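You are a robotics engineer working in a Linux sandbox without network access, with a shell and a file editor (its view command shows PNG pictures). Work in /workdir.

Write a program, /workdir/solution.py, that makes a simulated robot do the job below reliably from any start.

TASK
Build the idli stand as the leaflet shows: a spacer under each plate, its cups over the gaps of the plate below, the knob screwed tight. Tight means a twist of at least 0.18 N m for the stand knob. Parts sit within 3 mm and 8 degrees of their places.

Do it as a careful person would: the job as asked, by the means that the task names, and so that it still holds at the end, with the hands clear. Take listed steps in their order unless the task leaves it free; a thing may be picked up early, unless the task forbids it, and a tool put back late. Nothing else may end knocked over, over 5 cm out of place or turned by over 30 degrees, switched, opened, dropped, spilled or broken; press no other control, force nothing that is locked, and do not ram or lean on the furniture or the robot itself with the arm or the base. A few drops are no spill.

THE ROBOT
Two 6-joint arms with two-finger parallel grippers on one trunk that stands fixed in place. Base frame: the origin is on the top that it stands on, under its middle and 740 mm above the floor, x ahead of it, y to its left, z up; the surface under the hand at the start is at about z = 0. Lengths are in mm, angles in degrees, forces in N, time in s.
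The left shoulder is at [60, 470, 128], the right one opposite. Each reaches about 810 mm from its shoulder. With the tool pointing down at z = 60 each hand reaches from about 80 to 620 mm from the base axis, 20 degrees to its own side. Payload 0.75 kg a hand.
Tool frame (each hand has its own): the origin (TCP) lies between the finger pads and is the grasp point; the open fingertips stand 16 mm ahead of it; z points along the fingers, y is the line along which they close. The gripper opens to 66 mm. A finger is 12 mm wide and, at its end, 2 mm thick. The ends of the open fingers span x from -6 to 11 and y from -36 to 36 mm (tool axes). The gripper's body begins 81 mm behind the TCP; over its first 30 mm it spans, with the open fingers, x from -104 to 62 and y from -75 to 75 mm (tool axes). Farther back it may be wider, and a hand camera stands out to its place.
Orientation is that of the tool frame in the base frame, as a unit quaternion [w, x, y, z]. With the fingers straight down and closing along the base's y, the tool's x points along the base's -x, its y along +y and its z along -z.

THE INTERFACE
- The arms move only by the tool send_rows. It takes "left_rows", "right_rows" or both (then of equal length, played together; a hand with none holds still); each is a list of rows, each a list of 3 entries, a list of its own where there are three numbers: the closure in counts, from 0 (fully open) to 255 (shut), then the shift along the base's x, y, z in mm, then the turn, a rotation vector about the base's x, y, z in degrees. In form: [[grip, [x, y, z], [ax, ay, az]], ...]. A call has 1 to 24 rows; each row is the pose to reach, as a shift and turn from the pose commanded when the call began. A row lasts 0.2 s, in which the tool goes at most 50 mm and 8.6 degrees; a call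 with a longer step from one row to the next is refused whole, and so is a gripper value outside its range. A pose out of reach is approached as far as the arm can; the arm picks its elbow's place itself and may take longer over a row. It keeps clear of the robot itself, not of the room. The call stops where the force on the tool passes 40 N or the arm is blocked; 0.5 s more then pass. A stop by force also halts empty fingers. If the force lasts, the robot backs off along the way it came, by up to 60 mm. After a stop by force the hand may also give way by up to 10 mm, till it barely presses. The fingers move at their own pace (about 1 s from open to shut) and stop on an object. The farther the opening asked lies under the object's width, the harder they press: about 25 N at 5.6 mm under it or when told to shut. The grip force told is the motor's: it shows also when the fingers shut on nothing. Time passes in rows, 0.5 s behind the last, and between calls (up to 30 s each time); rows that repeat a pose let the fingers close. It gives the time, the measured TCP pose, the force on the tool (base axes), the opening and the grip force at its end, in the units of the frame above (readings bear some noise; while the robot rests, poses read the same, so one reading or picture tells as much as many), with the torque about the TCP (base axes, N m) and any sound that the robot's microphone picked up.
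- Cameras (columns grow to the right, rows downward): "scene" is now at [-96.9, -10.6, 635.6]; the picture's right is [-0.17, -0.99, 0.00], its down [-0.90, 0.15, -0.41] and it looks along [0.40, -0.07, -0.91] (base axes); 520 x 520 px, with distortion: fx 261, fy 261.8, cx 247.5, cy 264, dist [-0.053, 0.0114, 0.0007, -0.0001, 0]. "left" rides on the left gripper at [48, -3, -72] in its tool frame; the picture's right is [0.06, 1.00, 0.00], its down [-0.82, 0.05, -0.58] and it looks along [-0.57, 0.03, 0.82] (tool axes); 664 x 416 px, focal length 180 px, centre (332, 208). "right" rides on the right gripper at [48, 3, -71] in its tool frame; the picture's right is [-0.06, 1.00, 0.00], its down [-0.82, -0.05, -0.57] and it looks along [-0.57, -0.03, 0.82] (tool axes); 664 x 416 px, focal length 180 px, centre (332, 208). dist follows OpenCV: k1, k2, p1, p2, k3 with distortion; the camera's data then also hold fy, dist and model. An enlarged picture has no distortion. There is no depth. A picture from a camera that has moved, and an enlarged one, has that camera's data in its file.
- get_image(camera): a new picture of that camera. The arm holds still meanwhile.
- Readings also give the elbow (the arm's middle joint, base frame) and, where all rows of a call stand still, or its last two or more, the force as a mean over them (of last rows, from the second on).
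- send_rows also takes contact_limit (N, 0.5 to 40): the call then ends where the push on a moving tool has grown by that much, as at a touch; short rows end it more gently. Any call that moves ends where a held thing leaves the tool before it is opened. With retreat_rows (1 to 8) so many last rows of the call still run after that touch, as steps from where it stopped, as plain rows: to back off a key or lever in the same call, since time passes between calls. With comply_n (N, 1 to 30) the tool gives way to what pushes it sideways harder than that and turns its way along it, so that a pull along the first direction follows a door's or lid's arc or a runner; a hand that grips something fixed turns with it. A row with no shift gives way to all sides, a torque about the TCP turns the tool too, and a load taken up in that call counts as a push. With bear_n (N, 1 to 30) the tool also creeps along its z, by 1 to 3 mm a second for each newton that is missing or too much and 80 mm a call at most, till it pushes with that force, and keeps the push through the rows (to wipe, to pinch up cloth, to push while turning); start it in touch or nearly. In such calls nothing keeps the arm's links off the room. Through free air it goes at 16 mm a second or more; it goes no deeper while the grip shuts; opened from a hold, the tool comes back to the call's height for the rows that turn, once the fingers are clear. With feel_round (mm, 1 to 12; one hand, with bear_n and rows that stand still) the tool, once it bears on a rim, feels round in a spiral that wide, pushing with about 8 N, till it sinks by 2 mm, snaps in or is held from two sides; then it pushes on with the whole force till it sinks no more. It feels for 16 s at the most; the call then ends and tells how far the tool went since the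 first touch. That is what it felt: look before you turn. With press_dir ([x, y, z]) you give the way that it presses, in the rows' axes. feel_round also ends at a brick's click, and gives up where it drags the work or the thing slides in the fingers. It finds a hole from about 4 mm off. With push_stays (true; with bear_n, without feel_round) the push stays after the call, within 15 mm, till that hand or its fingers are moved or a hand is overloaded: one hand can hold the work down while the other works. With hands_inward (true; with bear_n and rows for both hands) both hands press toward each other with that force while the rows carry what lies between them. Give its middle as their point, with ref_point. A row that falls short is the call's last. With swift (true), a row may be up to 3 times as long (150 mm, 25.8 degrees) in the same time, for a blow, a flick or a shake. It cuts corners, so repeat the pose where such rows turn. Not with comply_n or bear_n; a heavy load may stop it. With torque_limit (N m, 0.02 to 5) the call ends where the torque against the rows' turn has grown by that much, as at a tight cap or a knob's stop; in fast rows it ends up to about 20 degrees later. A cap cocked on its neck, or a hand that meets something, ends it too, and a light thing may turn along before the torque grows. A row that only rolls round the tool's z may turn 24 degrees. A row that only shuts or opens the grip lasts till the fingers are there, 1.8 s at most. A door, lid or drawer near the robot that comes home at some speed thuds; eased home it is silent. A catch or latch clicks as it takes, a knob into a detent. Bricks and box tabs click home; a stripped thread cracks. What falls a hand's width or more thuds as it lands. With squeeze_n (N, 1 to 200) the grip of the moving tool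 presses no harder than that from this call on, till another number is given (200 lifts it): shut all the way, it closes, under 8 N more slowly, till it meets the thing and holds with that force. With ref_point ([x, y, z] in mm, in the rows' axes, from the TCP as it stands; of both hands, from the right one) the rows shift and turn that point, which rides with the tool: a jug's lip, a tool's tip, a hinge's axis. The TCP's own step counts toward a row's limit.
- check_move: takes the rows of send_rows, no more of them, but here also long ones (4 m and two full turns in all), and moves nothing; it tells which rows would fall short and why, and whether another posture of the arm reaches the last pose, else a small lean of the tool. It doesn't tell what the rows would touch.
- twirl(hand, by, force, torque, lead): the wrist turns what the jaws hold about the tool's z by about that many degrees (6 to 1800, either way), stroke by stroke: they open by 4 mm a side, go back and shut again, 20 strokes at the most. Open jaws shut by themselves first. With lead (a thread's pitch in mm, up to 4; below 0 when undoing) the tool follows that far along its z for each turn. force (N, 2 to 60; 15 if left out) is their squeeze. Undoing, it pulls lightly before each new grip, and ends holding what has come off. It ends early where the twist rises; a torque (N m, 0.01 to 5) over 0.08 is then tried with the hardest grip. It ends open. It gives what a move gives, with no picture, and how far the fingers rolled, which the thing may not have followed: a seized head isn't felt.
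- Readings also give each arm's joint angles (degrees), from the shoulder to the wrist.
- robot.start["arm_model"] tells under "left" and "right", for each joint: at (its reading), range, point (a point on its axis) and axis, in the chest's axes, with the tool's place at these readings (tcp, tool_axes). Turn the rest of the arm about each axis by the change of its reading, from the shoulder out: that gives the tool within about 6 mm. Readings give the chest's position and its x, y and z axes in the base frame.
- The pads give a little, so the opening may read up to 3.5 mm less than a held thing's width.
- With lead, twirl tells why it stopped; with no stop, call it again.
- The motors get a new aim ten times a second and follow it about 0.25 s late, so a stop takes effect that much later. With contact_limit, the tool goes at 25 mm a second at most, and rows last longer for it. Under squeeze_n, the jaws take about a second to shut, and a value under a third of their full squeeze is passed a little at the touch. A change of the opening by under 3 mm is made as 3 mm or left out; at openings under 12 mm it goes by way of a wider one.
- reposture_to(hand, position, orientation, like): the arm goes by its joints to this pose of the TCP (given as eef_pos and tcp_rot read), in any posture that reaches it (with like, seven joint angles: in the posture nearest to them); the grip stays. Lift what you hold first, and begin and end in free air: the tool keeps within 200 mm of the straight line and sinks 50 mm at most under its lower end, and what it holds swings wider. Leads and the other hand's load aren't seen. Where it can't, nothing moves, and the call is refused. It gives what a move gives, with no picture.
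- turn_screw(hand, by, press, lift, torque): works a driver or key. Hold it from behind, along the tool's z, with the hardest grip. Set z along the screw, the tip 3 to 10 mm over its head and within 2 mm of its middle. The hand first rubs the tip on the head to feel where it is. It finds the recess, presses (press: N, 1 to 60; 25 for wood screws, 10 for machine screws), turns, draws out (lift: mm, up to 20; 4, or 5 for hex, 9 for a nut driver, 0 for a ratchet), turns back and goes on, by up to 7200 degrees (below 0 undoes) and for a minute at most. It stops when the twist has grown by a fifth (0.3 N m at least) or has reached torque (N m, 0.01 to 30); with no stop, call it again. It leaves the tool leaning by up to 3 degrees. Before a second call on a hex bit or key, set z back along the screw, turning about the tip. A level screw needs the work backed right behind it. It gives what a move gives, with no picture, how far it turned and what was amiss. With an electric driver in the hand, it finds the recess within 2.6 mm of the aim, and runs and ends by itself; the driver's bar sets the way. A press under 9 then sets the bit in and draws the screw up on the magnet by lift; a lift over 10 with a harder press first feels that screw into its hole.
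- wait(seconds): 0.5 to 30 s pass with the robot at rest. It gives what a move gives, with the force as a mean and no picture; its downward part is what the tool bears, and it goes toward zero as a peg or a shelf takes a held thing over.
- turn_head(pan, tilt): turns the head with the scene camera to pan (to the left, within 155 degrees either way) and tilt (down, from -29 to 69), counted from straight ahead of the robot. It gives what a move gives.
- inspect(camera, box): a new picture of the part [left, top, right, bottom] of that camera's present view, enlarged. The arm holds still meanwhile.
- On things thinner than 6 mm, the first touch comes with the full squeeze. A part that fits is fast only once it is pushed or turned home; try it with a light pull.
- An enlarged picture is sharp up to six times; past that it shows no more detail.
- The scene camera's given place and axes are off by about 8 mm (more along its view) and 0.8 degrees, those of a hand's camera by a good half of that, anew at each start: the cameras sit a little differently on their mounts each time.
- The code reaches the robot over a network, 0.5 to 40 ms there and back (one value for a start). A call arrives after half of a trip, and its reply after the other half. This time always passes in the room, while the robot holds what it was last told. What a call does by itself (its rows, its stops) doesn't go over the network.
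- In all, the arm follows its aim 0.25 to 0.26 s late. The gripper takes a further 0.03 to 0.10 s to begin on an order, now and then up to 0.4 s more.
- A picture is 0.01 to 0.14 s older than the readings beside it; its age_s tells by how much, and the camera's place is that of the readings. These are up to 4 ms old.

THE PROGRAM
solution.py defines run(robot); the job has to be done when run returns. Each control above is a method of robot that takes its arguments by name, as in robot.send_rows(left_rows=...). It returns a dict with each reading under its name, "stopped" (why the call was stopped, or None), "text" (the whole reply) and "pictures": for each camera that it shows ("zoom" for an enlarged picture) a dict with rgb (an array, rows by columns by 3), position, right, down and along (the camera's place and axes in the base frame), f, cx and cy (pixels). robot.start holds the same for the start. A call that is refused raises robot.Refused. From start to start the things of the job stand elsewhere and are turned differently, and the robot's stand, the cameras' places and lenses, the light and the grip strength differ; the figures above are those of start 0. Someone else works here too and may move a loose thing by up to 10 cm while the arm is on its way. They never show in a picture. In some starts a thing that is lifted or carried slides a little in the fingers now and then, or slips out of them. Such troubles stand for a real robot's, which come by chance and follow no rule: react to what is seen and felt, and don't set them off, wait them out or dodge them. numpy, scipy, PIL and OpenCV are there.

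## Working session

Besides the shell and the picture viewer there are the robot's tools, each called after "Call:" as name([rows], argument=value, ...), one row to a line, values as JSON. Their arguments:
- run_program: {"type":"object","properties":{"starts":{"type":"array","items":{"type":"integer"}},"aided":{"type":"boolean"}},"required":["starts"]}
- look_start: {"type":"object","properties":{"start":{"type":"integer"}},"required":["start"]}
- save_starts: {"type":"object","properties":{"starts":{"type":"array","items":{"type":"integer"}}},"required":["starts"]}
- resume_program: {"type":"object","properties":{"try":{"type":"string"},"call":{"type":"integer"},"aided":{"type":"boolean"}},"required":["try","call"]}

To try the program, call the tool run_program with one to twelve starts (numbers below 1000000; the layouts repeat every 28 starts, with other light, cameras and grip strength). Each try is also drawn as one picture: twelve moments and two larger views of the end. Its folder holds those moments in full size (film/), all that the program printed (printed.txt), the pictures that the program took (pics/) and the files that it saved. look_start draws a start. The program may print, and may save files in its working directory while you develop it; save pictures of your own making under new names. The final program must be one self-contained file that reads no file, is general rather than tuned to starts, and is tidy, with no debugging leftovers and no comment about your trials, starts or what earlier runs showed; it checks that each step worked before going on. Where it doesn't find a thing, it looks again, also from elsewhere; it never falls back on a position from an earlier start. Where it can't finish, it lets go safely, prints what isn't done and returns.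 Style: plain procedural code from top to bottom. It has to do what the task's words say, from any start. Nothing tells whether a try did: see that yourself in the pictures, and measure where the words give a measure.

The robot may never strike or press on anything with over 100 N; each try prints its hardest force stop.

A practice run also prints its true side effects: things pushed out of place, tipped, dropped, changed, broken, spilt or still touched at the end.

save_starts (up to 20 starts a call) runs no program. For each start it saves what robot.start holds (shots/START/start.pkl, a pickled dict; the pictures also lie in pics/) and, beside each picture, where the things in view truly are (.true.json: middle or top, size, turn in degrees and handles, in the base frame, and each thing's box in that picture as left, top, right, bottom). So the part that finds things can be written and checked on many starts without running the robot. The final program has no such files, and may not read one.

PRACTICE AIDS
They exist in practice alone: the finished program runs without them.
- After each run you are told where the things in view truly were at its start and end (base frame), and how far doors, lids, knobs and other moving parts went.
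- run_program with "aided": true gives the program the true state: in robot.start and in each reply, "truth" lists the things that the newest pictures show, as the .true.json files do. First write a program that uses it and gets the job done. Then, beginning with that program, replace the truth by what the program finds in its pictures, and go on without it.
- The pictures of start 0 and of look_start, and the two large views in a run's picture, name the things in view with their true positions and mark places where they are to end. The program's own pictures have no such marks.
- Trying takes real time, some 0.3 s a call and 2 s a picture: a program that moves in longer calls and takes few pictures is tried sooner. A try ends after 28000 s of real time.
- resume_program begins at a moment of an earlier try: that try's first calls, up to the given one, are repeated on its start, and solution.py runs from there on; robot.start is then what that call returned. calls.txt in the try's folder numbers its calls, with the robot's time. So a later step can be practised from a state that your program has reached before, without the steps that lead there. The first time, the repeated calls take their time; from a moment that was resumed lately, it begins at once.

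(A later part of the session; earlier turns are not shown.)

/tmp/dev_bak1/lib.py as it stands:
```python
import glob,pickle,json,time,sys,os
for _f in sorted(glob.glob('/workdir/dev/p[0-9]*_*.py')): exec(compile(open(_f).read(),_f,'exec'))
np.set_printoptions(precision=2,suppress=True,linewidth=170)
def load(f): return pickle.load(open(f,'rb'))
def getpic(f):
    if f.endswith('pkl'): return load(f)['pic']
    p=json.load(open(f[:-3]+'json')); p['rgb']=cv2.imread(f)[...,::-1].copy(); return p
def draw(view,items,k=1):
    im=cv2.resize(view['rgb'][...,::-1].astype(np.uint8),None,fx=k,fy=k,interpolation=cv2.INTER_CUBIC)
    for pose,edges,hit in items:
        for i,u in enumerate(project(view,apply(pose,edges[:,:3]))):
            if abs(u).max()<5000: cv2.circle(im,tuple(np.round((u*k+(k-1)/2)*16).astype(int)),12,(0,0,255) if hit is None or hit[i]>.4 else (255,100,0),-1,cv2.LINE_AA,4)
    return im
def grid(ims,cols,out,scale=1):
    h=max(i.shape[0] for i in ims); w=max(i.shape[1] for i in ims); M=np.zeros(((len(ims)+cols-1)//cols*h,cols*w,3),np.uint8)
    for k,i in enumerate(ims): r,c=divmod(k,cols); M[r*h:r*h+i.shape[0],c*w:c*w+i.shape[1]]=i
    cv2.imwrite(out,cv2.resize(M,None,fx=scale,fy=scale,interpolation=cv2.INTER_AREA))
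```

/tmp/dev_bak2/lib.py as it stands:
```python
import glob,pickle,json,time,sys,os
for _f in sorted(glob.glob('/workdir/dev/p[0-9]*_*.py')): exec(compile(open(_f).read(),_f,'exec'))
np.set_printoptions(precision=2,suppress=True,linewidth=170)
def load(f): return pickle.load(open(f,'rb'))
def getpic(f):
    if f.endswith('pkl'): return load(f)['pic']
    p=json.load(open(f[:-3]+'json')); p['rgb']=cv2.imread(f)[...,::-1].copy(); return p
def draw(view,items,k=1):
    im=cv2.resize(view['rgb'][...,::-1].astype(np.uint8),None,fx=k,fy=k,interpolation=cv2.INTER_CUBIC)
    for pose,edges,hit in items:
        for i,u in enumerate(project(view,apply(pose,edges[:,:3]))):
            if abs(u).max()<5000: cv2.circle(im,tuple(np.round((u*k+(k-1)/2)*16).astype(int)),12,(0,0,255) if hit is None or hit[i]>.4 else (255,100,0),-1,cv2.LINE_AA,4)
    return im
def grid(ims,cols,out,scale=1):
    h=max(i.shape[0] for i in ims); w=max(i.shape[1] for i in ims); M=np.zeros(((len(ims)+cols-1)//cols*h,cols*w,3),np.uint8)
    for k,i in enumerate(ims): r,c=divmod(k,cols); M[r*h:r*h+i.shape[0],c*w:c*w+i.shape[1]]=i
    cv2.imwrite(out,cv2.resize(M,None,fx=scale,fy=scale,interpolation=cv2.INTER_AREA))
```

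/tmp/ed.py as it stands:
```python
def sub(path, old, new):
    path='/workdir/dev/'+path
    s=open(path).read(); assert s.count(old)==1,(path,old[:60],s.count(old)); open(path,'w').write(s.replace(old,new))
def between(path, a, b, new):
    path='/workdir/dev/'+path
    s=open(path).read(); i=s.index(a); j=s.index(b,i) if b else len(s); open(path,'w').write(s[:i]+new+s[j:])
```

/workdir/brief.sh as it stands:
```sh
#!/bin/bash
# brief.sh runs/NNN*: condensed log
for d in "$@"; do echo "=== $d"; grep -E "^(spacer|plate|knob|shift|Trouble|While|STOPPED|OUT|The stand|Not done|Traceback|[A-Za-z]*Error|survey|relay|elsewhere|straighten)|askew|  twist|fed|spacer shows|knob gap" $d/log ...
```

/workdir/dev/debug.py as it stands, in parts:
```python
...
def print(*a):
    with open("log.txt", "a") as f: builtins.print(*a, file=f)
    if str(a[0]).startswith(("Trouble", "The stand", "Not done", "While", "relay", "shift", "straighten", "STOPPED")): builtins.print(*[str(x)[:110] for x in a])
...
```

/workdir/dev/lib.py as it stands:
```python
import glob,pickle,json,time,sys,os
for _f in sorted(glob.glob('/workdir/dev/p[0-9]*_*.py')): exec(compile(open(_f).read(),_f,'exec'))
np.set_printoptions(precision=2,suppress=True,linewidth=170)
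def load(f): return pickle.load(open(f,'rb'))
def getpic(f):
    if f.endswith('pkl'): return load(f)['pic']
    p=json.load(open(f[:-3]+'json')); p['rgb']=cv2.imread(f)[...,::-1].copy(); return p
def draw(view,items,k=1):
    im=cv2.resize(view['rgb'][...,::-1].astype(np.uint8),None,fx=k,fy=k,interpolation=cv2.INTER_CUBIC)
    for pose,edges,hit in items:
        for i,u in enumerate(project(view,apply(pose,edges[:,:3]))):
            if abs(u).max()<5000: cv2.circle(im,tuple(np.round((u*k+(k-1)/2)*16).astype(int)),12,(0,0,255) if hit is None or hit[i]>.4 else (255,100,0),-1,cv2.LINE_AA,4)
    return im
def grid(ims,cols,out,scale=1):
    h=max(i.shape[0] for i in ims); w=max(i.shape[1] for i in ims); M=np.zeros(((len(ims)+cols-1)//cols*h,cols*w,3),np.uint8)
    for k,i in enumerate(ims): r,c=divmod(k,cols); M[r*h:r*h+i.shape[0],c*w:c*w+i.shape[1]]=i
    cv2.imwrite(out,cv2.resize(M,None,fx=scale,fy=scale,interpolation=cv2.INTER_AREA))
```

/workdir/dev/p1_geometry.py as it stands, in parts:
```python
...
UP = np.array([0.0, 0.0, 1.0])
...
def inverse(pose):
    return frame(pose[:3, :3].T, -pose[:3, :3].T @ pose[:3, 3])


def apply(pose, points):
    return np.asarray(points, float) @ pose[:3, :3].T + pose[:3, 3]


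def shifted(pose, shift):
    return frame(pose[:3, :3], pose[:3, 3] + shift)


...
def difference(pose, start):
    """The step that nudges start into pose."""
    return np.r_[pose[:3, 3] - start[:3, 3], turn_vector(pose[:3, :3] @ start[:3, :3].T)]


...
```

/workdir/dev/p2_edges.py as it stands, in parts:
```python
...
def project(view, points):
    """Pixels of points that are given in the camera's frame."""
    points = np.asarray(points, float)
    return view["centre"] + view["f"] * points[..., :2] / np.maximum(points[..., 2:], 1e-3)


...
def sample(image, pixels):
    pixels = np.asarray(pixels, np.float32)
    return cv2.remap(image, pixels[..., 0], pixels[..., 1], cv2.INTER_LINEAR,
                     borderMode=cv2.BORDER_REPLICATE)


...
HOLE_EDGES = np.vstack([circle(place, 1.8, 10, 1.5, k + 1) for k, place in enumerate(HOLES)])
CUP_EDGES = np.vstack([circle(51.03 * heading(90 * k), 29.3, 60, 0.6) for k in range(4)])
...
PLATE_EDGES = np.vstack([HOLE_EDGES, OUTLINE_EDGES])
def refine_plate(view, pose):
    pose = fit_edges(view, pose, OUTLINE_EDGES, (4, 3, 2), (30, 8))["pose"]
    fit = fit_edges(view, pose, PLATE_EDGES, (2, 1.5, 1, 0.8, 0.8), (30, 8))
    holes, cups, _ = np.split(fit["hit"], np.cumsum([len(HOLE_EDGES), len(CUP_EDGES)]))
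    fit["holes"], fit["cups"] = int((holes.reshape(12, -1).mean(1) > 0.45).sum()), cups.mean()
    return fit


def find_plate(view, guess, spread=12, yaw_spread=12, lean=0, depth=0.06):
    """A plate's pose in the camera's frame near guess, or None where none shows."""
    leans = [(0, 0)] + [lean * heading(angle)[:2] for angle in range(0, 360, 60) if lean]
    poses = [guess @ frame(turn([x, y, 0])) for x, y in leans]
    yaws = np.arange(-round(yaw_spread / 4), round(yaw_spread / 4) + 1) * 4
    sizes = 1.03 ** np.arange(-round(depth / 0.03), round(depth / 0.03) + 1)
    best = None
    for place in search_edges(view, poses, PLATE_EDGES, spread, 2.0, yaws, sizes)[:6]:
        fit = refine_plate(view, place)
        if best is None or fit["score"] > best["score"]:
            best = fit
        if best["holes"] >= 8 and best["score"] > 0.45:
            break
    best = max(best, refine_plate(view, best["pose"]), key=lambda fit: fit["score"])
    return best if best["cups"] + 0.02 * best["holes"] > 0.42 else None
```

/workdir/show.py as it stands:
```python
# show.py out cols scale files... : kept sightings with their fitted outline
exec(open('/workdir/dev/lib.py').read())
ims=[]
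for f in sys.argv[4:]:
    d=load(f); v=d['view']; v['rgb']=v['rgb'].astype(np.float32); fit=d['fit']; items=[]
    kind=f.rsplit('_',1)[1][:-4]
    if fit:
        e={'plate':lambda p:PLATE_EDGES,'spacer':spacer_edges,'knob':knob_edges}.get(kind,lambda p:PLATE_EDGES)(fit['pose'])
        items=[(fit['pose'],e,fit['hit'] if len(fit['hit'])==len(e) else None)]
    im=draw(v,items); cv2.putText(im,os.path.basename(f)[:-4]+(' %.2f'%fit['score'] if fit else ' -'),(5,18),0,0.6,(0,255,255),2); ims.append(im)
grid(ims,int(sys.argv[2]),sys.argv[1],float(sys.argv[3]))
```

Call:
run_program(starts=[41,61,62,63,64,65,66,67,68,69,84,85])

```text
start 41: the program ran to its end; ended at 334 s after 310 calls; force stops 0; side effects: none; picture: runs/024_start41/film.png
truly, at the start (base frame, mm): idli stand base middle [355.0, 26.0, 79.0], turned -86.0 degrees; spacer middle [475.0, 16.0, 8.0], turned -122.0 degrees; idli plate middle [286.0, 353.0, 13.0], turned 14.0 degrees; spacer middle [241.0, 180.0, 8.0], turned -59.0 degrees; idli plate middle [286.0, -252.0, 13.0], turned -108.0 degrees; spacer middle [494.0, 284.0, 8.0], turned 15.0 degrees; idli plate middle [567.0, -205.0, 13.0], turned 120.0 degrees; stand knob middle [502.0, 229.0, 17.0], turned -2.0 degrees; leaflet middle [649.0, 273.0, 133.0], turned -92.0 degrees
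truly, at the end (base frame, mm): idli stand base middle [328.0, 35.0, 79.0], turned -86.0 degrees; spacer middle [475.0, 16.0, 8.0], turned -122.0 degrees; idli plate middle [286.0, 353.0, 13.0], turned 14.0 degrees; spacer middle [328.0, 35.0, 52.0], turned -61.0 degrees; idli plate middle [328.0, 35.0, 65.0], turned -131.0 degrees; spacer middle [328.0, 35.0, 86.0], turned 11.0 degrees; idli plate middle [327.0, 35.0, 99.0], turned -176.0 degrees; stand knob middle [502.0, 229.0, 17.0], turned -2.0 degrees; leaflet middle [649.0, 273.0, 133.0], turned -92.0 degrees
shift left 8 -56 [-28.  10.   0.] 0.3
Trouble: no spacer was found within reach
Trouble: no spacer was found within reach
Trouble: no spacer was found within reach
Trouble: no spacer was found within reach
Trouble: no spacer was found within reach
Trouble: no spacer was found within reach
Trouble: no spacer was found within reach
Trouble: no spacer was found within reach
Trouble: no spacer was found within reach
Trouble: no spacer was found within reach
Trouble: no spacer was found within reach
Trouble: no spacer was found within reach
Not done: 2 of 3 spacers and 2 of 3 plates are on, and the knob is not on.

start 61: the program ran to its end; ended at 469 s after 349 calls; force stops 0; side effects: none; picture: runs/024_start61/film.png
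truly, at the start (base frame, mm): idli stand base middle [264.0, 10.0, 79.0], turned -89.0 degrees; spacer middle [429.0, 194.0, 8.0], turned -126.0 degrees; idli plate middle [152.0, 252.0, 13.0], turned 132.0 degrees; spacer middle [467.0, 129.0, 8.0], turned 162.0 degrees; idli plate middle [179.0, -295.0, 13.0], turned 100.0 degrees; spacer middle [409.0, -6.0, 8.0], turned -125.0 degrees; idli plate middle [437.0, -294.0, 13.0], turned 108.0 degrees; stand knob middle [469.0, 5.0, 17.0], turned 141.0 degrees; leaflet middle [614.0, 206.0, 133.0], turned -89.0 degrees
truly, at the end (base frame, mm): idli stand base middle [254.0, 15.0, 79.0], turned -89.0 degrees; idli plate middle [254.0, 15.0, 65.0], turned 136.0 degrees; spacer middle [254.0, 15.0, 120.0], turned 124.0 degrees; idli plate middle [254.0, 15.0, 99.0], turned 91.0 degrees; spacer middle [254.0, 15.0, 52.0], turned -90.0 degrees; idli plate middle [254.0, 15.0, 133.0], turned 136.0 degrees; stand knob middle [254.0, 15.0, 162.0], turned 121.0 degrees; leaflet middle [614.0, 206.0, 133.0], turned -89.0 degrees
Trouble: the spacer isn't where it was seen
shift left 0 -66 [-9.  3.  0.] 0.2
The stand is built and its knob is tight.

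start 62: the program ran to its end; ended at 457 s after 324 calls; force stops 0; side effects: none; picture: runs/024_start62/film.png
truly, at the start (base frame, mm): idli stand base middle [220.0, -33.0, 79.0], turned -89.0 degrees; spacer middle [296.0, 155.0, 8.0], turned 173.0 degrees; idli plate middle [138.0, 263.0, 13.0], turned 110.0 degrees; spacer middle [339.0, 233.0, 8.0], turned -142.0 degrees; idli plate middle [136.0, -256.0, 13.0], turned -125.0 degrees; spacer middle [448.0, -98.0, 8.0], turned -142.0 degrees; idli plate middle [394.0, -272.0, 13.0], turned 96.0 degrees; stand knob middle [362.0, 128.0, 17.0], turned -12.0 degrees; leaflet middle [564.0, 207.0, 133.0], turned -90.0 degrees
truly, at the end (base frame, mm): idli stand base middle [233.0, -30.0, 79.0], turned -90.0 degrees; spacer middle [233.0, -30.0, 52.0], turned 116.0 degrees; idli plate middle [234.0, -30.0, 133.0], turned 135.0 degrees; spacer middle [233.0, -30.0, 120.0], turned 164.0 degrees; idli plate middle [234.0, -30.0, 65.0], turned -135.0 degrees; spacer middle [234.0, -30.0, 86.0], turned -117.0 degrees; idli plate middle [233.0, -30.0, 99.0], turned 89.0 degrees; stand knob middle [233.0, -30.0, 162.0], turned -66.0 degrees; leaflet middle [564.0, 207.0, 133.0], turned -90.0 degrees
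shift right 0 72 [10.  0.  0.] 0.0
The stand is built and its knob is tight.

start 63: the program ran to its end; ended at 473 s after 344 calls; force stops 0; side effects: none; picture: runs/024_start63/film.png
truly, at the start (base frame, mm): idli stand base middle [369.0, 60.0, 79.0], turned -78.0 degrees; spacer middle [351.0, 284.0, 8.0], turned 156.0 degrees; idli plate middle [120.0, 189.0, 13.0], turned -133.0 degrees; spacer middle [354.0, 417.0, 8.0], turned 108.0 degrees; idli plate middle [226.0, -192.0, 13.0], turned -93.0 degrees; spacer middle [529.0, 50.0, 8.0], turned -2.0 degrees; idli plate middle [488.0, -164.0, 13.0], turned -15.0 degrees; stand knob middle [451.0, 259.0, 17.0], turned -171.0 degrees; leaflet middle [665.0, 265.0, 133.0], turned -89.0 degrees
truly, at the end (base frame, mm): idli stand base middle [361.0, 61.0, 79.0], turned -77.0 degrees; spacer middle [362.0, 60.0, 86.0], turned 140.0 degrees; idli plate middle [362.0, 61.0, 99.0], turned -78.0 degrees; spacer middle [362.0, 61.0, 120.0], turned 63.0 degrees; idli plate middle [362.0, 61.0, 133.0], turned -123.0 degrees; spacer middle [361.0, 61.0, 52.0], turned 17.0 degrees; idli plate middle [362.0, 61.0, 65.0], turned -33.0 degrees; stand knob middle [361.0, 61.0, 162.0], turned 143.0 degrees; leaflet middle [665.0, 265.0, 133.0], turned -89.0 degrees
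shift left 8 -53 [-10.   0.   0.] 0.2
The stand is built and its knob is tight.

start 64: the program ran to its end; ended at 485 s after 352 calls; force stops 0; side effects: none; picture: runs/024_start64/film.png
truly, at the start (base frame, mm): idli stand base middle [185.0, 0.0, 79.0], turned -90.0 degrees; spacer middle [260.0, 269.0, 8.0], turned -107.0 degrees; idli plate middle [71.0, 222.0, 13.0], turned -170.0 degrees; spacer middle [355.0, 189.0, 8.0], turned -132.0 degrees; idli plate middle [127.0, -267.0, 13.0], turned -17.0 degrees; spacer middle [306.0, -43.0, 8.0], turned -176.0 degrees; idli plate middle [380.0, -223.0, 13.0], turned 46.0 degrees; stand knob middle [294.0, 207.0, 17.0], turned -177.0 degrees; leaflet middle [519.0, 194.0, 133.0], turned -90.0 degrees
truly, at the end (base frame, mm): idli stand base middle [190.0, -2.0, 79.0], turned -90.0 degrees; spacer middle [190.0, -2.0, 120.0], turned -173.0 degrees; idli plate middle [190.0, -2.0, 65.0], turned -135.0 degrees; spacer middle [191.0, -2.0, 86.0], turned 154.0 degrees; idli plate middle [190.0, -2.0, 99.0], turned -90.0 degrees; spacer middle [191.0, -2.0, 52.0], turned -125.0 degrees; idli plate middle [190.0, -1.0, 133.0], turned 44.0 degrees; stand knob middle [190.0, -2.0, 162.0], turned 91.0 degrees; leaflet middle [519.0, 194.0, 133.0], turned -90.0 degrees
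shift right 8 95 [ 9. -3.  0.] 0.7
The stand is built and its knob is tight.

start 65: the program ran to its end; ended at 481 s after 343 calls; force stops 0; side effects: none; picture: runs/024_start65/film.png
truly, at the start (base frame, mm): idli stand base middle [191.0, 16.0, 79.0], turned -88.0 degrees; spacer middle [297.0, 284.0, 8.0], turned -133.0 degrees; idli plate middle [137.0, 271.0, 13.0], turned 32.0 degrees; spacer middle [314.0, 218.0, 8.0], turned 175.0 degrees; idli plate middle [110.0, -182.0, 13.0], turned -94.0 degrees; spacer middle [283.0, -165.0, 8.0], turned -41.0 degrees; idli plate middle [459.0, -228.0, 13.0], turned 78.0 degrees; stand knob middle [387.0, 243.0, 17.0], turned -22.0 degrees; leaflet middle [559.0, 200.0, 133.0], turned -90.0 degrees
truly, at the end (base frame, mm): idli stand base middle [199.0, 15.0, 79.0], turned -87.0 degrees; spacer middle [198.0, 15.0, 120.0], turned -130.0 degrees; idli plate middle [198.0, 15.0, 99.0], turned 3.0 degrees; spacer middle [199.0, 15.0, 86.0], turned 90.0 degrees; idli plate middle [199.0, 16.0, 65.0], turned -132.0 degrees; spacer middle [198.0, 15.0, 52.0], turned 7.0 degrees; idli plate middle [198.0, 16.0, 133.0], turned 137.0 degrees; stand knob middle [199.0, 15.0, 162.0], turned -123.0 degrees; leaflet middle [559.0, 200.0, 133.0], turned -90.0 degrees
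shift right 8 94 [ 9. -3.  0.] 0.6
The stand is built and its knob is tight.

start 66: the program ran to its end; ended at 460 s after 332 calls; force stops 0; side effects: none; picture: runs/024_start66/film.png
truly, at the start (base frame, mm): idli stand base middle [188.0, -42.0, 79.0], turned -88.0 degrees; spacer middle [283.0, 122.0, 8.0], turned -93.0 degrees; idli plate middle [156.0, 269.0, 13.0], turned 33.0 degrees; spacer middle [409.0, 129.0, 8.0], turned -77.0 degrees; idli plate middle [238.0, -280.0, 13.0], turned -105.0 degrees; spacer middle [359.0, 162.0, 8.0], turned 1.0 degrees; idli plate middle [512.0, -206.0, 13.0], turned 153.0 degrees; stand knob middle [224.0, 100.0, 17.0], turned 57.0 degrees; leaflet middle [550.0, 175.0, 133.0], turned -89.0 degrees
truly, at the end (base frame, mm): idli stand base middle [197.0, -46.0, 79.0], turned -89.0 degrees; spacer middle [196.0, -46.0, 52.0], turned 145.0 degrees; idli plate middle [197.0, -45.0, 99.0], turned 91.0 degrees; spacer middle [196.0, -46.0, 120.0], turned -159.0 degrees; idli plate middle [197.0, -46.0, 65.0], turned -134.0 degrees; spacer middle [196.0, -46.0, 86.0], turned -70.0 degrees; idli plate middle [197.0, -45.0, 133.0], turned -135.0 degrees; stand knob middle [197.0, -46.0, 162.0], turned 4.0 degrees; leaflet middle [550.0, 175.0, 133.0], turned -89.0 degrees
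shift right -8 45 [ 9. -3.  0.] 0.6
The stand is built and its knob is tight.

start 67: the program ran to its end; ended at 461 s after 343 calls; force stops 0; side effects: none; picture: runs/024_start67/film.png
truly, at the start (base frame, mm): idli stand base middle [260.0, 55.0, 79.0], turned -104.0 degrees; spacer middle [409.0, 359.0, 8.0], turned 12.0 degrees; idli plate middle [264.0, 361.0, 13.0], turned 159.0 degrees; spacer middle [456.0, 134.0, 8.0], turned -46.0 degrees; idli plate middle [143.0, -193.0, 13.0], turned -158.0 degrees; spacer middle [435.0, 287.0, 8.0], turned -115.0 degrees; idli plate middle [403.0, -184.0, 13.0], turned 105.0 degrees; stand knob middle [416.0, -13.0, 17.0], turned 59.0 degrees; leaflet middle [601.0, 197.0, 133.0], turned -87.0 degrees
truly, at the end (base frame, mm): idli stand base middle [252.0, 58.0, 79.0], turned -103.0 degrees; idli plate middle [252.0, 58.0, 133.0], turned 121.0 degrees; spacer middle [252.0, 59.0, 52.0], turned -64.0 degrees; idli plate middle [253.0, 58.0, 65.0], turned -149.0 degrees; spacer middle [253.0, 58.0, 86.0], turned -131.0 degrees; idli plate middle [253.0, 58.0, 99.0], turned 76.0 degrees; stand knob middle [252.0, 58.0, 162.0], turned 16.0 degrees; leaflet middle [601.0, 197.0, 133.0], turned -87.0 degrees
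Trouble: the plate isn't where it was seen
shift left 0 -64 [-9.  3.  0.] 0.0
The stand is built and its knob is tight.

start 68: the program ran to its end; ended at 494 s after 372 calls; force stops 0; side effects: none; picture: runs/024_start68/film.png
truly, at the start (base frame, mm): idli stand base middle [206.0, 31.0, 79.0], turned -86.0 degrees; spacer middle [358.0, 101.0, 8.0], turned -10.0 degrees; idli plate middle [61.0, 258.0, 13.0], turned 80.0 degrees; spacer middle [377.0, 179.0, 8.0], turned 42.0 degrees; idli plate middle [110.0, -276.0, 13.0], turned -101.0 degrees; spacer middle [318.0, 263.0, 8.0], turned 117.0 degrees; idli plate middle [429.0, -153.0, 13.0], turned -115.0 degrees; stand knob middle [234.0, 238.0, 17.0], turned -37.0 degrees; leaflet middle [513.0, 237.0, 133.0], turned -91.0 degrees
truly, at the end (base frame, mm): idli stand base middle [220.0, 38.0, 79.0], turned -86.0 degrees; spacer middle [220.0, 38.0, 52.0], turned -53.0 degrees; idli plate middle [220.0, 38.0, 65.0], turned 49.0 degrees; spacer middle [220.0, 38.0, 86.0], turned -25.0 degrees; idli plate middle [220.0, 39.0, 133.0], turned -133.0 degrees; spacer middle [220.0, 38.0, 120.0], turned 85.0 degrees; idli plate middle [220.0, 39.0, 99.0], turned -87.0 degrees; stand knob middle [220.0, 38.0, 162.0], turned -102.0 degrees; leaflet middle [513.0, 237.0, 133.0], turned -91.0 degrees
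Trouble: the spacer isn't where it was seen
shift left 0 -72 [9. 3. 0.] 0.3
The stand is built and its knob is tight.

start 69: the program ran to its end; ended at 494 s after 368 calls; force stops 0; side effects: none; picture: runs/024_start69/film.png
truly, at the start (base frame, mm): idli stand base middle [355.0, 26.0, 79.0], turned -86.0 degrees; spacer middle [475.0, 16.0, 8.0], turned -122.0 degrees; idli plate middle [286.0, 353.0, 13.0], turned 14.0 degrees; spacer middle [241.0, 180.0, 8.0], turned -59.0 degrees; idli plate middle [286.0, -252.0, 13.0], turned -108.0 degrees; spacer middle [494.0, 284.0, 8.0], turned 15.0 degrees; idli plate middle [567.0, -205.0, 13.0], turned 120.0 degrees; stand knob middle [502.0, 229.0, 17.0], turned -2.0 degrees; leaflet middle [649.0, 273.0, 133.0], turned -92.0 degrees
truly, at the end (base frame, mm): idli stand base middle [352.0, 39.0, 79.0], turned -86.0 degrees; idli plate middle [353.0, 39.0, 133.0], turned -42.0 degrees; spacer middle [352.0, 40.0, 86.0], turned -59.0 degrees; idli plate middle [352.0, 39.0, 65.0], turned -131.0 degrees; spacer middle [352.0, 40.0, 120.0], turned 10.0 degrees; idli plate middle [353.0, 39.0, 99.0], turned -176.0 degrees; stand knob middle [352.0, 39.0, 162.0], turned -58.0 degrees; leaflet middle [649.0, 273.0, 133.0], turned -92.0 degrees
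Trouble: the spacer isn't where it was seen
shift left 8 -54 [-5.  9.  0.] 0.2
The stand is built and its knob is tight.

start 84: the program ran to its end; ended at 459 s after 331 calls; force stops 0; side effects: none; picture: runs/024_start84/film.png
truly, at the start (base frame, mm): idli stand base middle [202.0, -70.0, 79.0], turned -103.0 degrees; spacer middle [364.0, 172.0, 8.0], turned -82.0 degrees; idli plate middle [115.0, 168.0, 13.0], turned 97.0 degrees; spacer middle [300.0, 254.0, 8.0], turned 66.0 degrees; idli plate middle [232.0, -314.0, 13.0], turned -140.0 degrees; spacer middle [254.0, 93.0, 8.0], turned -25.0 degrees; idli plate middle [511.0, -255.0, 13.0], turned -75.0 degrees; stand knob middle [356.0, 13.0, 17.0], turned -24.0 degrees; leaflet middle [564.0, 126.0, 133.0], turned -90.0 degrees
truly, at the end (base frame, mm): idli stand base middle [204.0, -78.0, 79.0], turned -103.0 degrees; spacer middle [204.0, -79.0, 86.0], turned -121.0 degrees; idli plate middle [204.0, -78.0, 99.0], turned 78.0 degrees; spacer middle [204.0, -78.0, 120.0], turned 27.0 degrees; idli plate middle [205.0, -78.0, 65.0], turned -148.0 degrees; idli plate middle [204.0, -78.0, 133.0], turned -58.0 degrees; stand knob middle [204.0, -78.0, 162.0], turned -41.0 degrees
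shift right 0 71 [ 5. -9.  0.] 0.0
The stand is built and its knob is tight.

start 85: the program ran to its end; ended at 506 s after 390 calls; force stops 0; side effects: none; picture: runs/024_start85/film.png
truly, at the start (base frame, mm): idli stand base middle [221.0, 47.0, 79.0], turned -79.0 degrees; spacer middle [286.0, 324.0, 8.0], turned 26.0 degrees; idli plate middle [125.0, 282.0, 13.0], turned -87.0 degrees; spacer middle [297.0, 264.0, 8.0], turned -17.0 degrees; idli plate middle [142.0, -241.0, 13.0], turned 121.0 degrees; spacer middle [248.0, -93.0, 8.0], turned 36.0 degrees; idli plate middle [423.0, -299.0, 13.0], turned 27.0 degrees; stand knob middle [392.0, 104.0, 17.0], turned 46.0 degrees; leaflet middle [568.0, 287.0, 133.0], turned -89.0 degrees
truly, at the end (base frame, mm): idli stand base middle [223.0, 41.0, 79.0], turned -78.0 degrees; spacer middle [223.0, 41.0, 120.0], turned -1.0 degrees; idli plate middle [224.0, 40.0, 65.0], turned -33.0 degrees; spacer middle [223.0, 41.0, 86.0], turned -36.0 degrees; idli plate middle [224.0, 41.0, 99.0], turned 101.0 degrees; spacer middle [223.0, 41.0, 52.0], turned 64.0 degrees; idli plate middle [223.0, 41.0, 133.0], turned 56.0 degrees; stand knob middle [223.0, 41.0, 162.0], turned -27.0 degrees; leaflet middle [568.0, 287.0, 133.0], turned -89.0 degrees
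shift left 0 -69 [ -2. -10.   0.] 0.0
STOPPED stopped in row 8 (right hand): the held thing left the tool; the comma [ 424. -282.  206.] plate
Trouble: the right arm was stopped: stopped in row 8 (right hand): the held thing left the tool; the commanded
Trouble: the plate doesn't show between the fingers
Trouble: the plate isn't where it was seen
The stand is built and its knob is tight.
```

```bash
cd /workdir; ./brief.sh runs/024_start41 | grep -v "fed\|shows\|askew" | cut -c1-190 | head -16; sed -n '/^shift/,$p' runs/024_start85/log.txt | grep -v "CHECK\|calib\|roll\|step\|press\|axis" | head -60 | cut -c1-150
```

```text
=== runs/024_start41
survey [('p', [298.0, -259.0]), ('p', [298.0, 347.0]), ('p', [579.0, -212.0]), ('s', [252.0, 173.0]), ('s', [505.0, 277.0]), ('s', [487.0, 5.0])] [[578.0, 483.0], [562.0,
elsewhere left [506.  24.   0.] [('p', [298.0, -259.0]), ('p', [298.0, 347.0]), ('p', [579.0, -212.0]), ('s', [252.0, 173.0]), ('s', [505.0, 277.0]), ('s', [487.0, 5.0]),
spacer left 8 -57 -56 0.2 t 60.7 call 57
plate right 22 62 38 1.7 t 52.2 call 79
spacer left 8 -63 -56 0.5 t 90.2 call 104
plate right 22 6 71 1.7 t 122.3 call 127
shift left 8 -56 [-28.  10.   0.] 0.3
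Trouble: no spacer was found within reach
survey [('p', [298.0, 347.0]), ('s', [487.0, 5.0])] [[578.0, 483.0], [562.0, 61.0]]
elsewhere left [479.  37.   0.] [('p', [298.0, 347.0]), ('s', [487.0, 5.0]), ('k', [517.0, 224.0])]
Trouble: no spacer was found within reach
survey [('p', [298.0, 347.0]), ('s', [487.0, 5.0])] [[578.0, 483.0], [562.0, 61.0]]
elsewhere left [479.  37.   0.] [('p', [298.0, 347.0]), ('s', [487.0, 5.0]), ('k', [517.0, 224.0])]
Trouble: no spacer was found within reach
survey [('p', [298.0, 347.0]), ('s', [487.0, 5.0])] [[578.0, 483.0], [562.0, 61.0]]
shift left 0 -69 [ -2. -10.   0.] 0.0
     k063_plate (0.73, 10)
  saw base [ 0.52  0.08 -0.61] 0.16
     k064_plate (0.67, 9)
  saw base [-0.35 -0.15 -0.02] 0.17
     k065_plate (0.75, 12)
  stand [221.8  38.5  97.9] 11.3 0.03 12 0.75
plate right 8 46 74 0.4 t 170.2 call 180
     k066_plate (0.74, 12)
  saw plate [0.16 0.28 2.41] 0.28
     k067_plate (0.55, 8)
  saw plate [ 0.09 -0.12  0.44] 0.32
     k068_plate (0.42, 5)
  held plate 20.1 [ 0.03 -0.85 -0.34  0.35 -0.33 -3.32]
     k069_plate (0.75, 12)
  stand [221.9  38.5  97.8] 11.3 0.03 12 0.75
STOPPED stopped in row 8 (right hand): the held thing left the tool; the comma [ 424. -282.  206.] plate
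Trouble: the right arm was stopped: stopped in row 8 (right hand): the held thing left the tool; the commanded pose is now the measured one
     k070_plate (0.75, 12)
  stand [221.8  38.5  97.9] 11.3 0.02 12 0.75
     k071_plate (0.67, 12)
survey [('p', [423.0, -298.0]), ('k', [390.0, 107.0])] [[471.0, 504.0], [479.0, 82.0]]
plate right 8 45 78 0.4 t 235.2 call 203
     k072_plate (0.74, 12)
  saw plate [0.12 0.46 2.42] 0.33
     k073_plate (0.57, 8)
  saw plate [ 0.01 -0.28  0.52] 0.42
     k074_plate (0.41, 5)
  held plate 20.1 [ 0.79 -0.2   0.53  0.32 -0.74 -0.55]
     k075_plate (0.75, 12)
  stand [221.9  38.5  97.9] 11.3 0.03 12 0.75
     k076_plate None
     k077_plate None
Trouble: the plate doesn't show between the fingers
     k078_plate (0.74, 12)
  stand [221.7  38.6  97.9] 11.3 0.04 12 0.74
     k079_plate (0.66, 12)
survey [('p', [425.0, -296.0]), ('k', [390.0, 107.0])] [[471.0, 504.0], [479.0, 82.0]]
plate right 8 46 79 0.4 t 265.1 call 229
     k080_plate None
Trouble: the plate isn't where it was seen
     k081_plate (0.74, 12)
  stand [221.7  38.6  97.9] 11.3 0.05 12 0.74
     k082_plate (0.63, 12)
survey [('p', [502.0, -237.0]), ('k', [390.0, 107.0])] [[471.0, 504.0], [479.0, 82.0]]
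plate right 8 48 81 0.4 t 272.8 call 240
     k083_plate (0.73, 12)
  saw plate [1.13 0.25 2.7 ] 0.11
     k084_plate (0.56, 8)
  saw plate [0.34 0.01 0.08] 0.32
     k085_plate (0.42, 6)
  held plate 20.1 [-0.55  0.09  1.31  0.16 -0.49  0.18]
     k086_plate (0.73, 12)
  stand [221.7  38.6  97.9] 11.3 0.07 12 0.73
     k087_plate (0.39, 5)
  held plate 20.1 [ 0.08 -0.07 -0.03  0.02  0.16  0.08]
     k088_plate (0.49, 6)
  scene-arm [-0.55 -0.89  0.47 -0.09  0.79 -0.11] 6 0.49
  fed 9 [ 0.18 -1.04  0.99 -0.49  0.02 -0.12]
     k089_plate (0.37, 4)
```

```bash
cd /workdir; python3 show.py /tmp/a.png 3 0.8 runs/024_start85/k074_plate.pkl runs/024_start85/k076_plate.pkl runs/024_start85/k077_plate.pkl runs/024_start85/k087_plate.pkl runs/024_start85/k089_plate.pkl runs/024_start85/k068_plate.pkl; cat > /tmp/hp.py <<'EOF'
exec(open('/workdir/dev/lib.py').read())
import re
r=[]
for d in sorted(glob.glob('runs/02[1-4]_*')):
    L=open(d+'/log.txt').read().split('\n')
    for i,l in enumerate(L):
        if 'held plate' in l:
            k=load(d+'/'+L[i-1].split()[0]+'.pkl'); f=k['fit']; ch=[float(x) for x in re.findall(r'-?[\d.]+',l)][1:]
            r.append((f['cups']+0.02*f['holes'],f['holes'],*ch,k['search']['spread']))
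r=np.array(r); print(len(r)); print(np.percentile(r[:,0],[0,1,5,25,50,75]))
print(r[(abs(r[:,2:8]).max(1)>2)])
EOF
python3 /tmp/hp.py
```

```text
376
[0.43 0.44 0.46 0.52 0.56 0.6 ]
[[ 0.61  8.    0.9   0.36 -0.24  0.01  0.13 -5.09  5.  ]
 [ 0.51  6.    0.12 -0.11 -0.38  0.    0.22 -2.58  5.  ]
 [ 0.53  5.   -0.72 -0.74  0.48 -0.26 -0.37  2.74  5.  ]
 [ 0.54  5.    1.69 -0.69  2.11  0.13 -0.24 -0.32  5.  ]
 [ 0.57  5.   -0.02  0.01 -5.58  0.08  0.15 -0.89  5.  ]
 [ 0.56  5.    0.38 -0.42  1.12 -0.26 -0.04 -3.64  5.  ]
 [ 0.49  4.   -0.24  0.03  0.83  0.54 -0.46 -2.54  5.  ]
 [ 0.53  5.    0.88  0.01  0.9   0.02 -0.48 -3.42  5.  ]
 [ 0.57  5.    1.47  0.33  1.08  0.24 -0.18 -7.69  5.  ]
 [ 0.66  7.    0.02  0.01 -0.16  0.02  0.13 -4.28  5.  ]
 [ 0.58  5.   -0.01 -0.02 -0.24  0.21  0.02 -9.26  5.  ]
 [ 0.46  6.    0.22  0.21  0.27  0.21  0.11  5.11  5.  ]
 [ 0.55  8.   -0.05 -0.07 -1.08  0.08 -0.23  4.93  5.  ]
 [ 0.66  7.   -0.27  0.4   1.47  0.15 -0.09  4.48  5.  ]
 [ 0.65  5.    0.02 -0.03 -5.09  0.03  0.    0.1   5.  ]
 [ 0.53  5.    0.06 -0.08 -0.16 -0.45 -0.32  9.61  5.  ]
 [ 0.62  5.   -0.02  0.02 -6.46  0.06  0.17  0.43  5.  ]
 [ 0.51  5.    0.6   0.09  0.34  0.18  0.46  2.46  5.  ]
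 [ 0.46  3.   -0.26 -0.37  0.11 -2.07  1.23  0.99  5.  ]
 [ 0.6   5.    0.62  0.32  1.47  0.23  0.    4.07  5.  ]
 [ 0.61  6.    0.46 -0.99  1.22 -0.21 -0.18 -4.76  5.  ]
 [ 0.52  5.   -0.03  0.02 -0.4  -0.03 -0.14 10.78  5.  ]
 [ 0.55  5.    1.12  0.41  0.92 -0.09  0.02  7.88  5.  ]
 [ 0.49  5.    0.97 -0.83  1.4  -0.37 -0.26  2.34  5.  ]
 [ 0.46  6.    0.48  0.77  0.84  0.1   0.28  9.84  5.  ]
 [ 0.56  5.    1.11  0.69  0.8   0.32 -0.09  8.93  5.  ]
 [ 0.55  7.    1.38 -1.03  1.29 -0.15 -0.33  3.76  5.  ]
 [ 0.54  4.   -1.46 -0.28  2.19  0.04 -0.26 -0.97  5.  ]
 [ 0.54  5.    0.57 -1.13  1.17 -0.43 -0.55  3.46  5.  ]
 [ 0.57  5.    0.01 -0.14 -4.14  0.43  0.49  1.12  5.  ]
 [ 0.58  5.    0.98 -0.32  0.87  0.28 -0.81 -5.8   5.  ]
 [ 0.59  6.    0.56 -0.3   2.05  0.32 -0.32 -0.27  5.  ]
 [ 0.51  3.   -0.16 -0.34  1.37 -0.18 -0.37  3.92  5.  ]
 [ 0.6   6.    0.86  0.74  1.03  0.47 -0.11  5.75  5.  ]
 [ 0.46  4.   -0.48 -0.4   0.37 -0.19 -0.11  2.26  5.  ]
 [ 0.46  4.   -0.18  0.66  1.12 -0.36  0.36  3.91  5.  ]
 [ 0.52  5.    1.62 -0.37  2.06  0.57 -0.57  0.16  5.  ]
 [ 0.46  5.    0.3   0.86  0.94  0.26 -0.03 -3.9   5.  ]
 [ 0.5   4.    0.72 -0.17  0.8  -0.11 -0.33  4.03  5.  ]
 [ 0.59  6.    0.69 -0.82  1.16 -0.12 -0.19 -6.97  5.  ]
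 [ 0.65  7.    0.1   0.08 -5.14  0.11  0.13  0.2   5.  ]
 [ 0.6   6.   -0.05  0.88  1.34  0.02  0.58 -8.15  5.  ]
 [ 0.56  5.    0.03 -0.85 -0.34  0.35 -0.33 -3.32  5.  ]]
```

View /tmp/a.png

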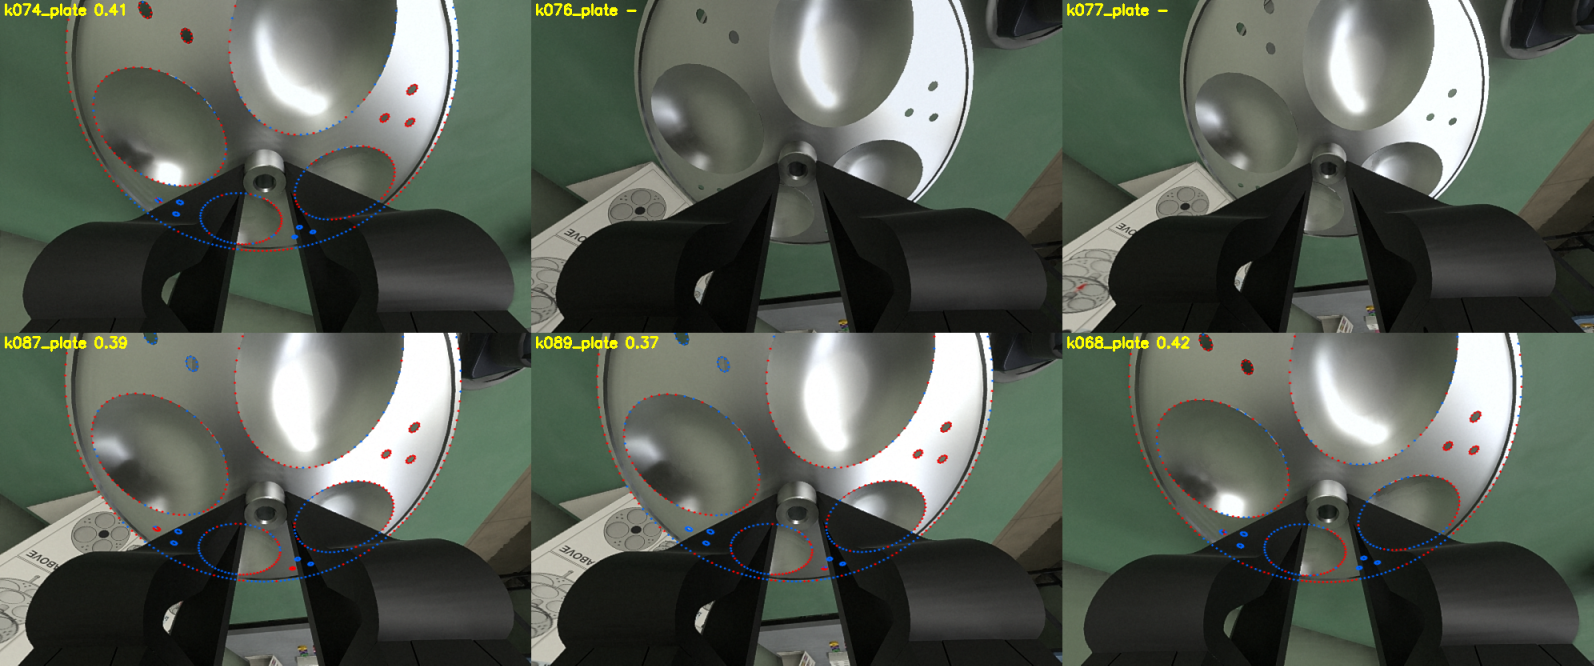

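```bash
cd /workdir; python3 - <<'EOF'
exec(open('/tmp/ed.py').read())
between('p2_edges.py','    holes, cups, _ = np.split','\n\ndef find_plate','''    greys = sample(view["rgb"], project(view, apply(fit["pose"], PLATE_EDGES[:, :3]))[None])[0].mean(1)
    in_sight = fit["seen"] & (greys > 0.42 * np.median(greys))
    holes, cups, _ = np.split(np.c_[fit["hit"], in_sight], np.cumsum([len(HOLE_EDGES), len(CUP_EDGES)]))
    fit["holes"] = int((holes[:, 0].reshape(12, -1).mean(1) > 0.45).sum())
    fit["cups"] = cups.prod(1).sum() / max(cups[:, 1].sum(), 0.55 * len(cups))
    return fit
''')
EOF
cat > /tmp/hp2.py <<'EOF'
exec(open('/workdir/dev/lib.py').read())
import re
from multiprocessing import Pool
src=open('/workdir/dev/p2_edges.py').read(); exec(src[src.index('def find_plate'):].replace('> 0.42','> -1'))
def one(a):
    f,tag=a
    k=load(f); v=k['view']; v['rgb']=v['rgb'].astype(np.float32)
    if k['fit']: fit=refine_plate(v,k['fit']['pose'])
    else: fit=find_plate(v,inverse(v['pose'])@k['guess'],**k['search'])
    return (f,tag if k['fit'] else 'none',round(fit['cups']+0.02*fit['holes'],2),fit['holes'])
A=[]
for d in sorted(glob.glob('runs/02[1-4]_*')):
    L=open(d+'/log.txt').read().split('\n')
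    for i,l in enumerate(L):
        if re.match(r'\s+k\d+_plate',l):
            tag=L[i+1].split()[0] if L[i+1].startswith('  ') and not L[i+1].startswith('    ') else 'other'
            if 'None' in l or tag!='stand': A.append((d+'/'+l.split()[0]+'.pkl',tag))
cv2.setNumThreads(1)
with Pool(os.cpu_count()) as p: R=p.map(one,A,20)
for t in sorted(set(r[1] for r in R)):
    s=np.array([r[2] for r in R if r[1]==t]); print(t,len(s),np.percentile(s,[0,1,5,50,95,100]))
print([r for r in R if r[1]=='none' and r[2]>0.35])
print([r for r in R if r[1]!='none' and r[2]<0.56])
EOF
nproc; time python3 /tmp/hp2.py
```

```text
2
axis 305 [0.74 0.77 0.79 0.87 0.93 0.98]
calib 336 [0.6  0.61 0.66 0.81 0.89 0.93]
held 376 [0.54 0.59 0.63 0.76 0.87 0.95]
none 16 [0.18 0.18 0.18 0.23 0.52 0.55]
other 701 [0.59 0.61 0.65 0.84 0.99 1.04]
rod 165 [0.58 0.66 0.7  0.83 0.95 0.98]
saw 334 [0.65 0.67 0.75 0.88 0.98 1.05]
scene-arm 127 [0.58 0.58 0.61 0.7  0.8  0.82]
[('runs/023_start57/k027_plate.pkl', 'none', np.float64(0.37), 0), ('runs/023_start57/k028_plate.pkl', 'none', np.float64(0.39), 0), ('runs/024_start67/k035_plate.pkl', 'none', np.float64(0.55), 3), ('runs/024_start85/k076_plate.pkl', 'none', np.float64(0.51), 3)]
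[('runs/024_start67/k036_plate.pkl', 'held', np.float64(0.54), 3)]
real	0m50.051s
user	1m16.315s
sys	0m21.837s
```

```bash
cd /workdir; cat > /tmp/v.py <<'EOF'
exec(open('/workdir/dev/lib.py').read())
src=open('/workdir/dev/p2_edges.py').read(); exec(src[src.index('def find_plate'):].replace('> 0.42','> -1'))
ims=[]
for f,drop in (('runs/024_start67/k035_plate.pkl',0),('runs/024_start67/k035_plate.pkl',7),('runs/024_start85/k076_plate.pkl',0),('runs/024_start85/k076_plate.pkl',7),('runs/023_start57/k028_plate.pkl',0),('runs/023_start57/k027_plate.pkl',0)):
    k=load(f); v=k['view']; v['rgb']=v['rgb'].astype(np.float32)
    fit=find_plate(v,inverse(v['pose'])@shifted(k['guess'],-drop*UP),**k['search'])
    print(f,k['search'],difference(v['pose']@fit['pose'],k['guess']),fit['cups'],fit['holes'])
    ims.append(draw(v,[(fit['pose'],PLATE_EDGES,fit['hit'])]))
grid(ims,3,'/tmp/a.png',0.8)
EOF
python3 /tmp/v.py
```

```text
runs/024_start67/k035_plate.pkl {'spread': 5, 'yaw_spread': 12} [ 0.1   0.03 -0.22 -0.43  0.08  0.06] 0.4895340021335096 3
runs/024_start67/k035_plate.pkl {'spread': 5, 'yaw_spread': 12} [ 0.17  0.36 -1.55  0.11 -1.21 -0.22] 0.3213363635766449 3
runs/024_start85/k076_plate.pkl {'spread': 5, 'yaw_spread': 12} [-0.62  0.77 -8.58  2.99  0.36 -0.37] 0.45490151053846417 3
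runs/024_start85/k076_plate.pkl {'spread': 5, 'yaw_spread': 12} [-0.58  1.04 -9.97  4.32  2.25 -0.07] 0.6886833136686031 6
runs/023_start57/k028_plate.pkl {'yaw_spread': 44, 'depth': 0.03} [ 7.45  8.28  1.95 -0.02  0.67  3.51] 0.389896154111486 0
runs/023_start57/k027_plate.pkl {'spread': 10, 'yaw_spread': 8, 'depth': 0.03} [ 9.04  8.12 -1.29 -0.05  0.88  3.97] 0.37014102628308443 0
```

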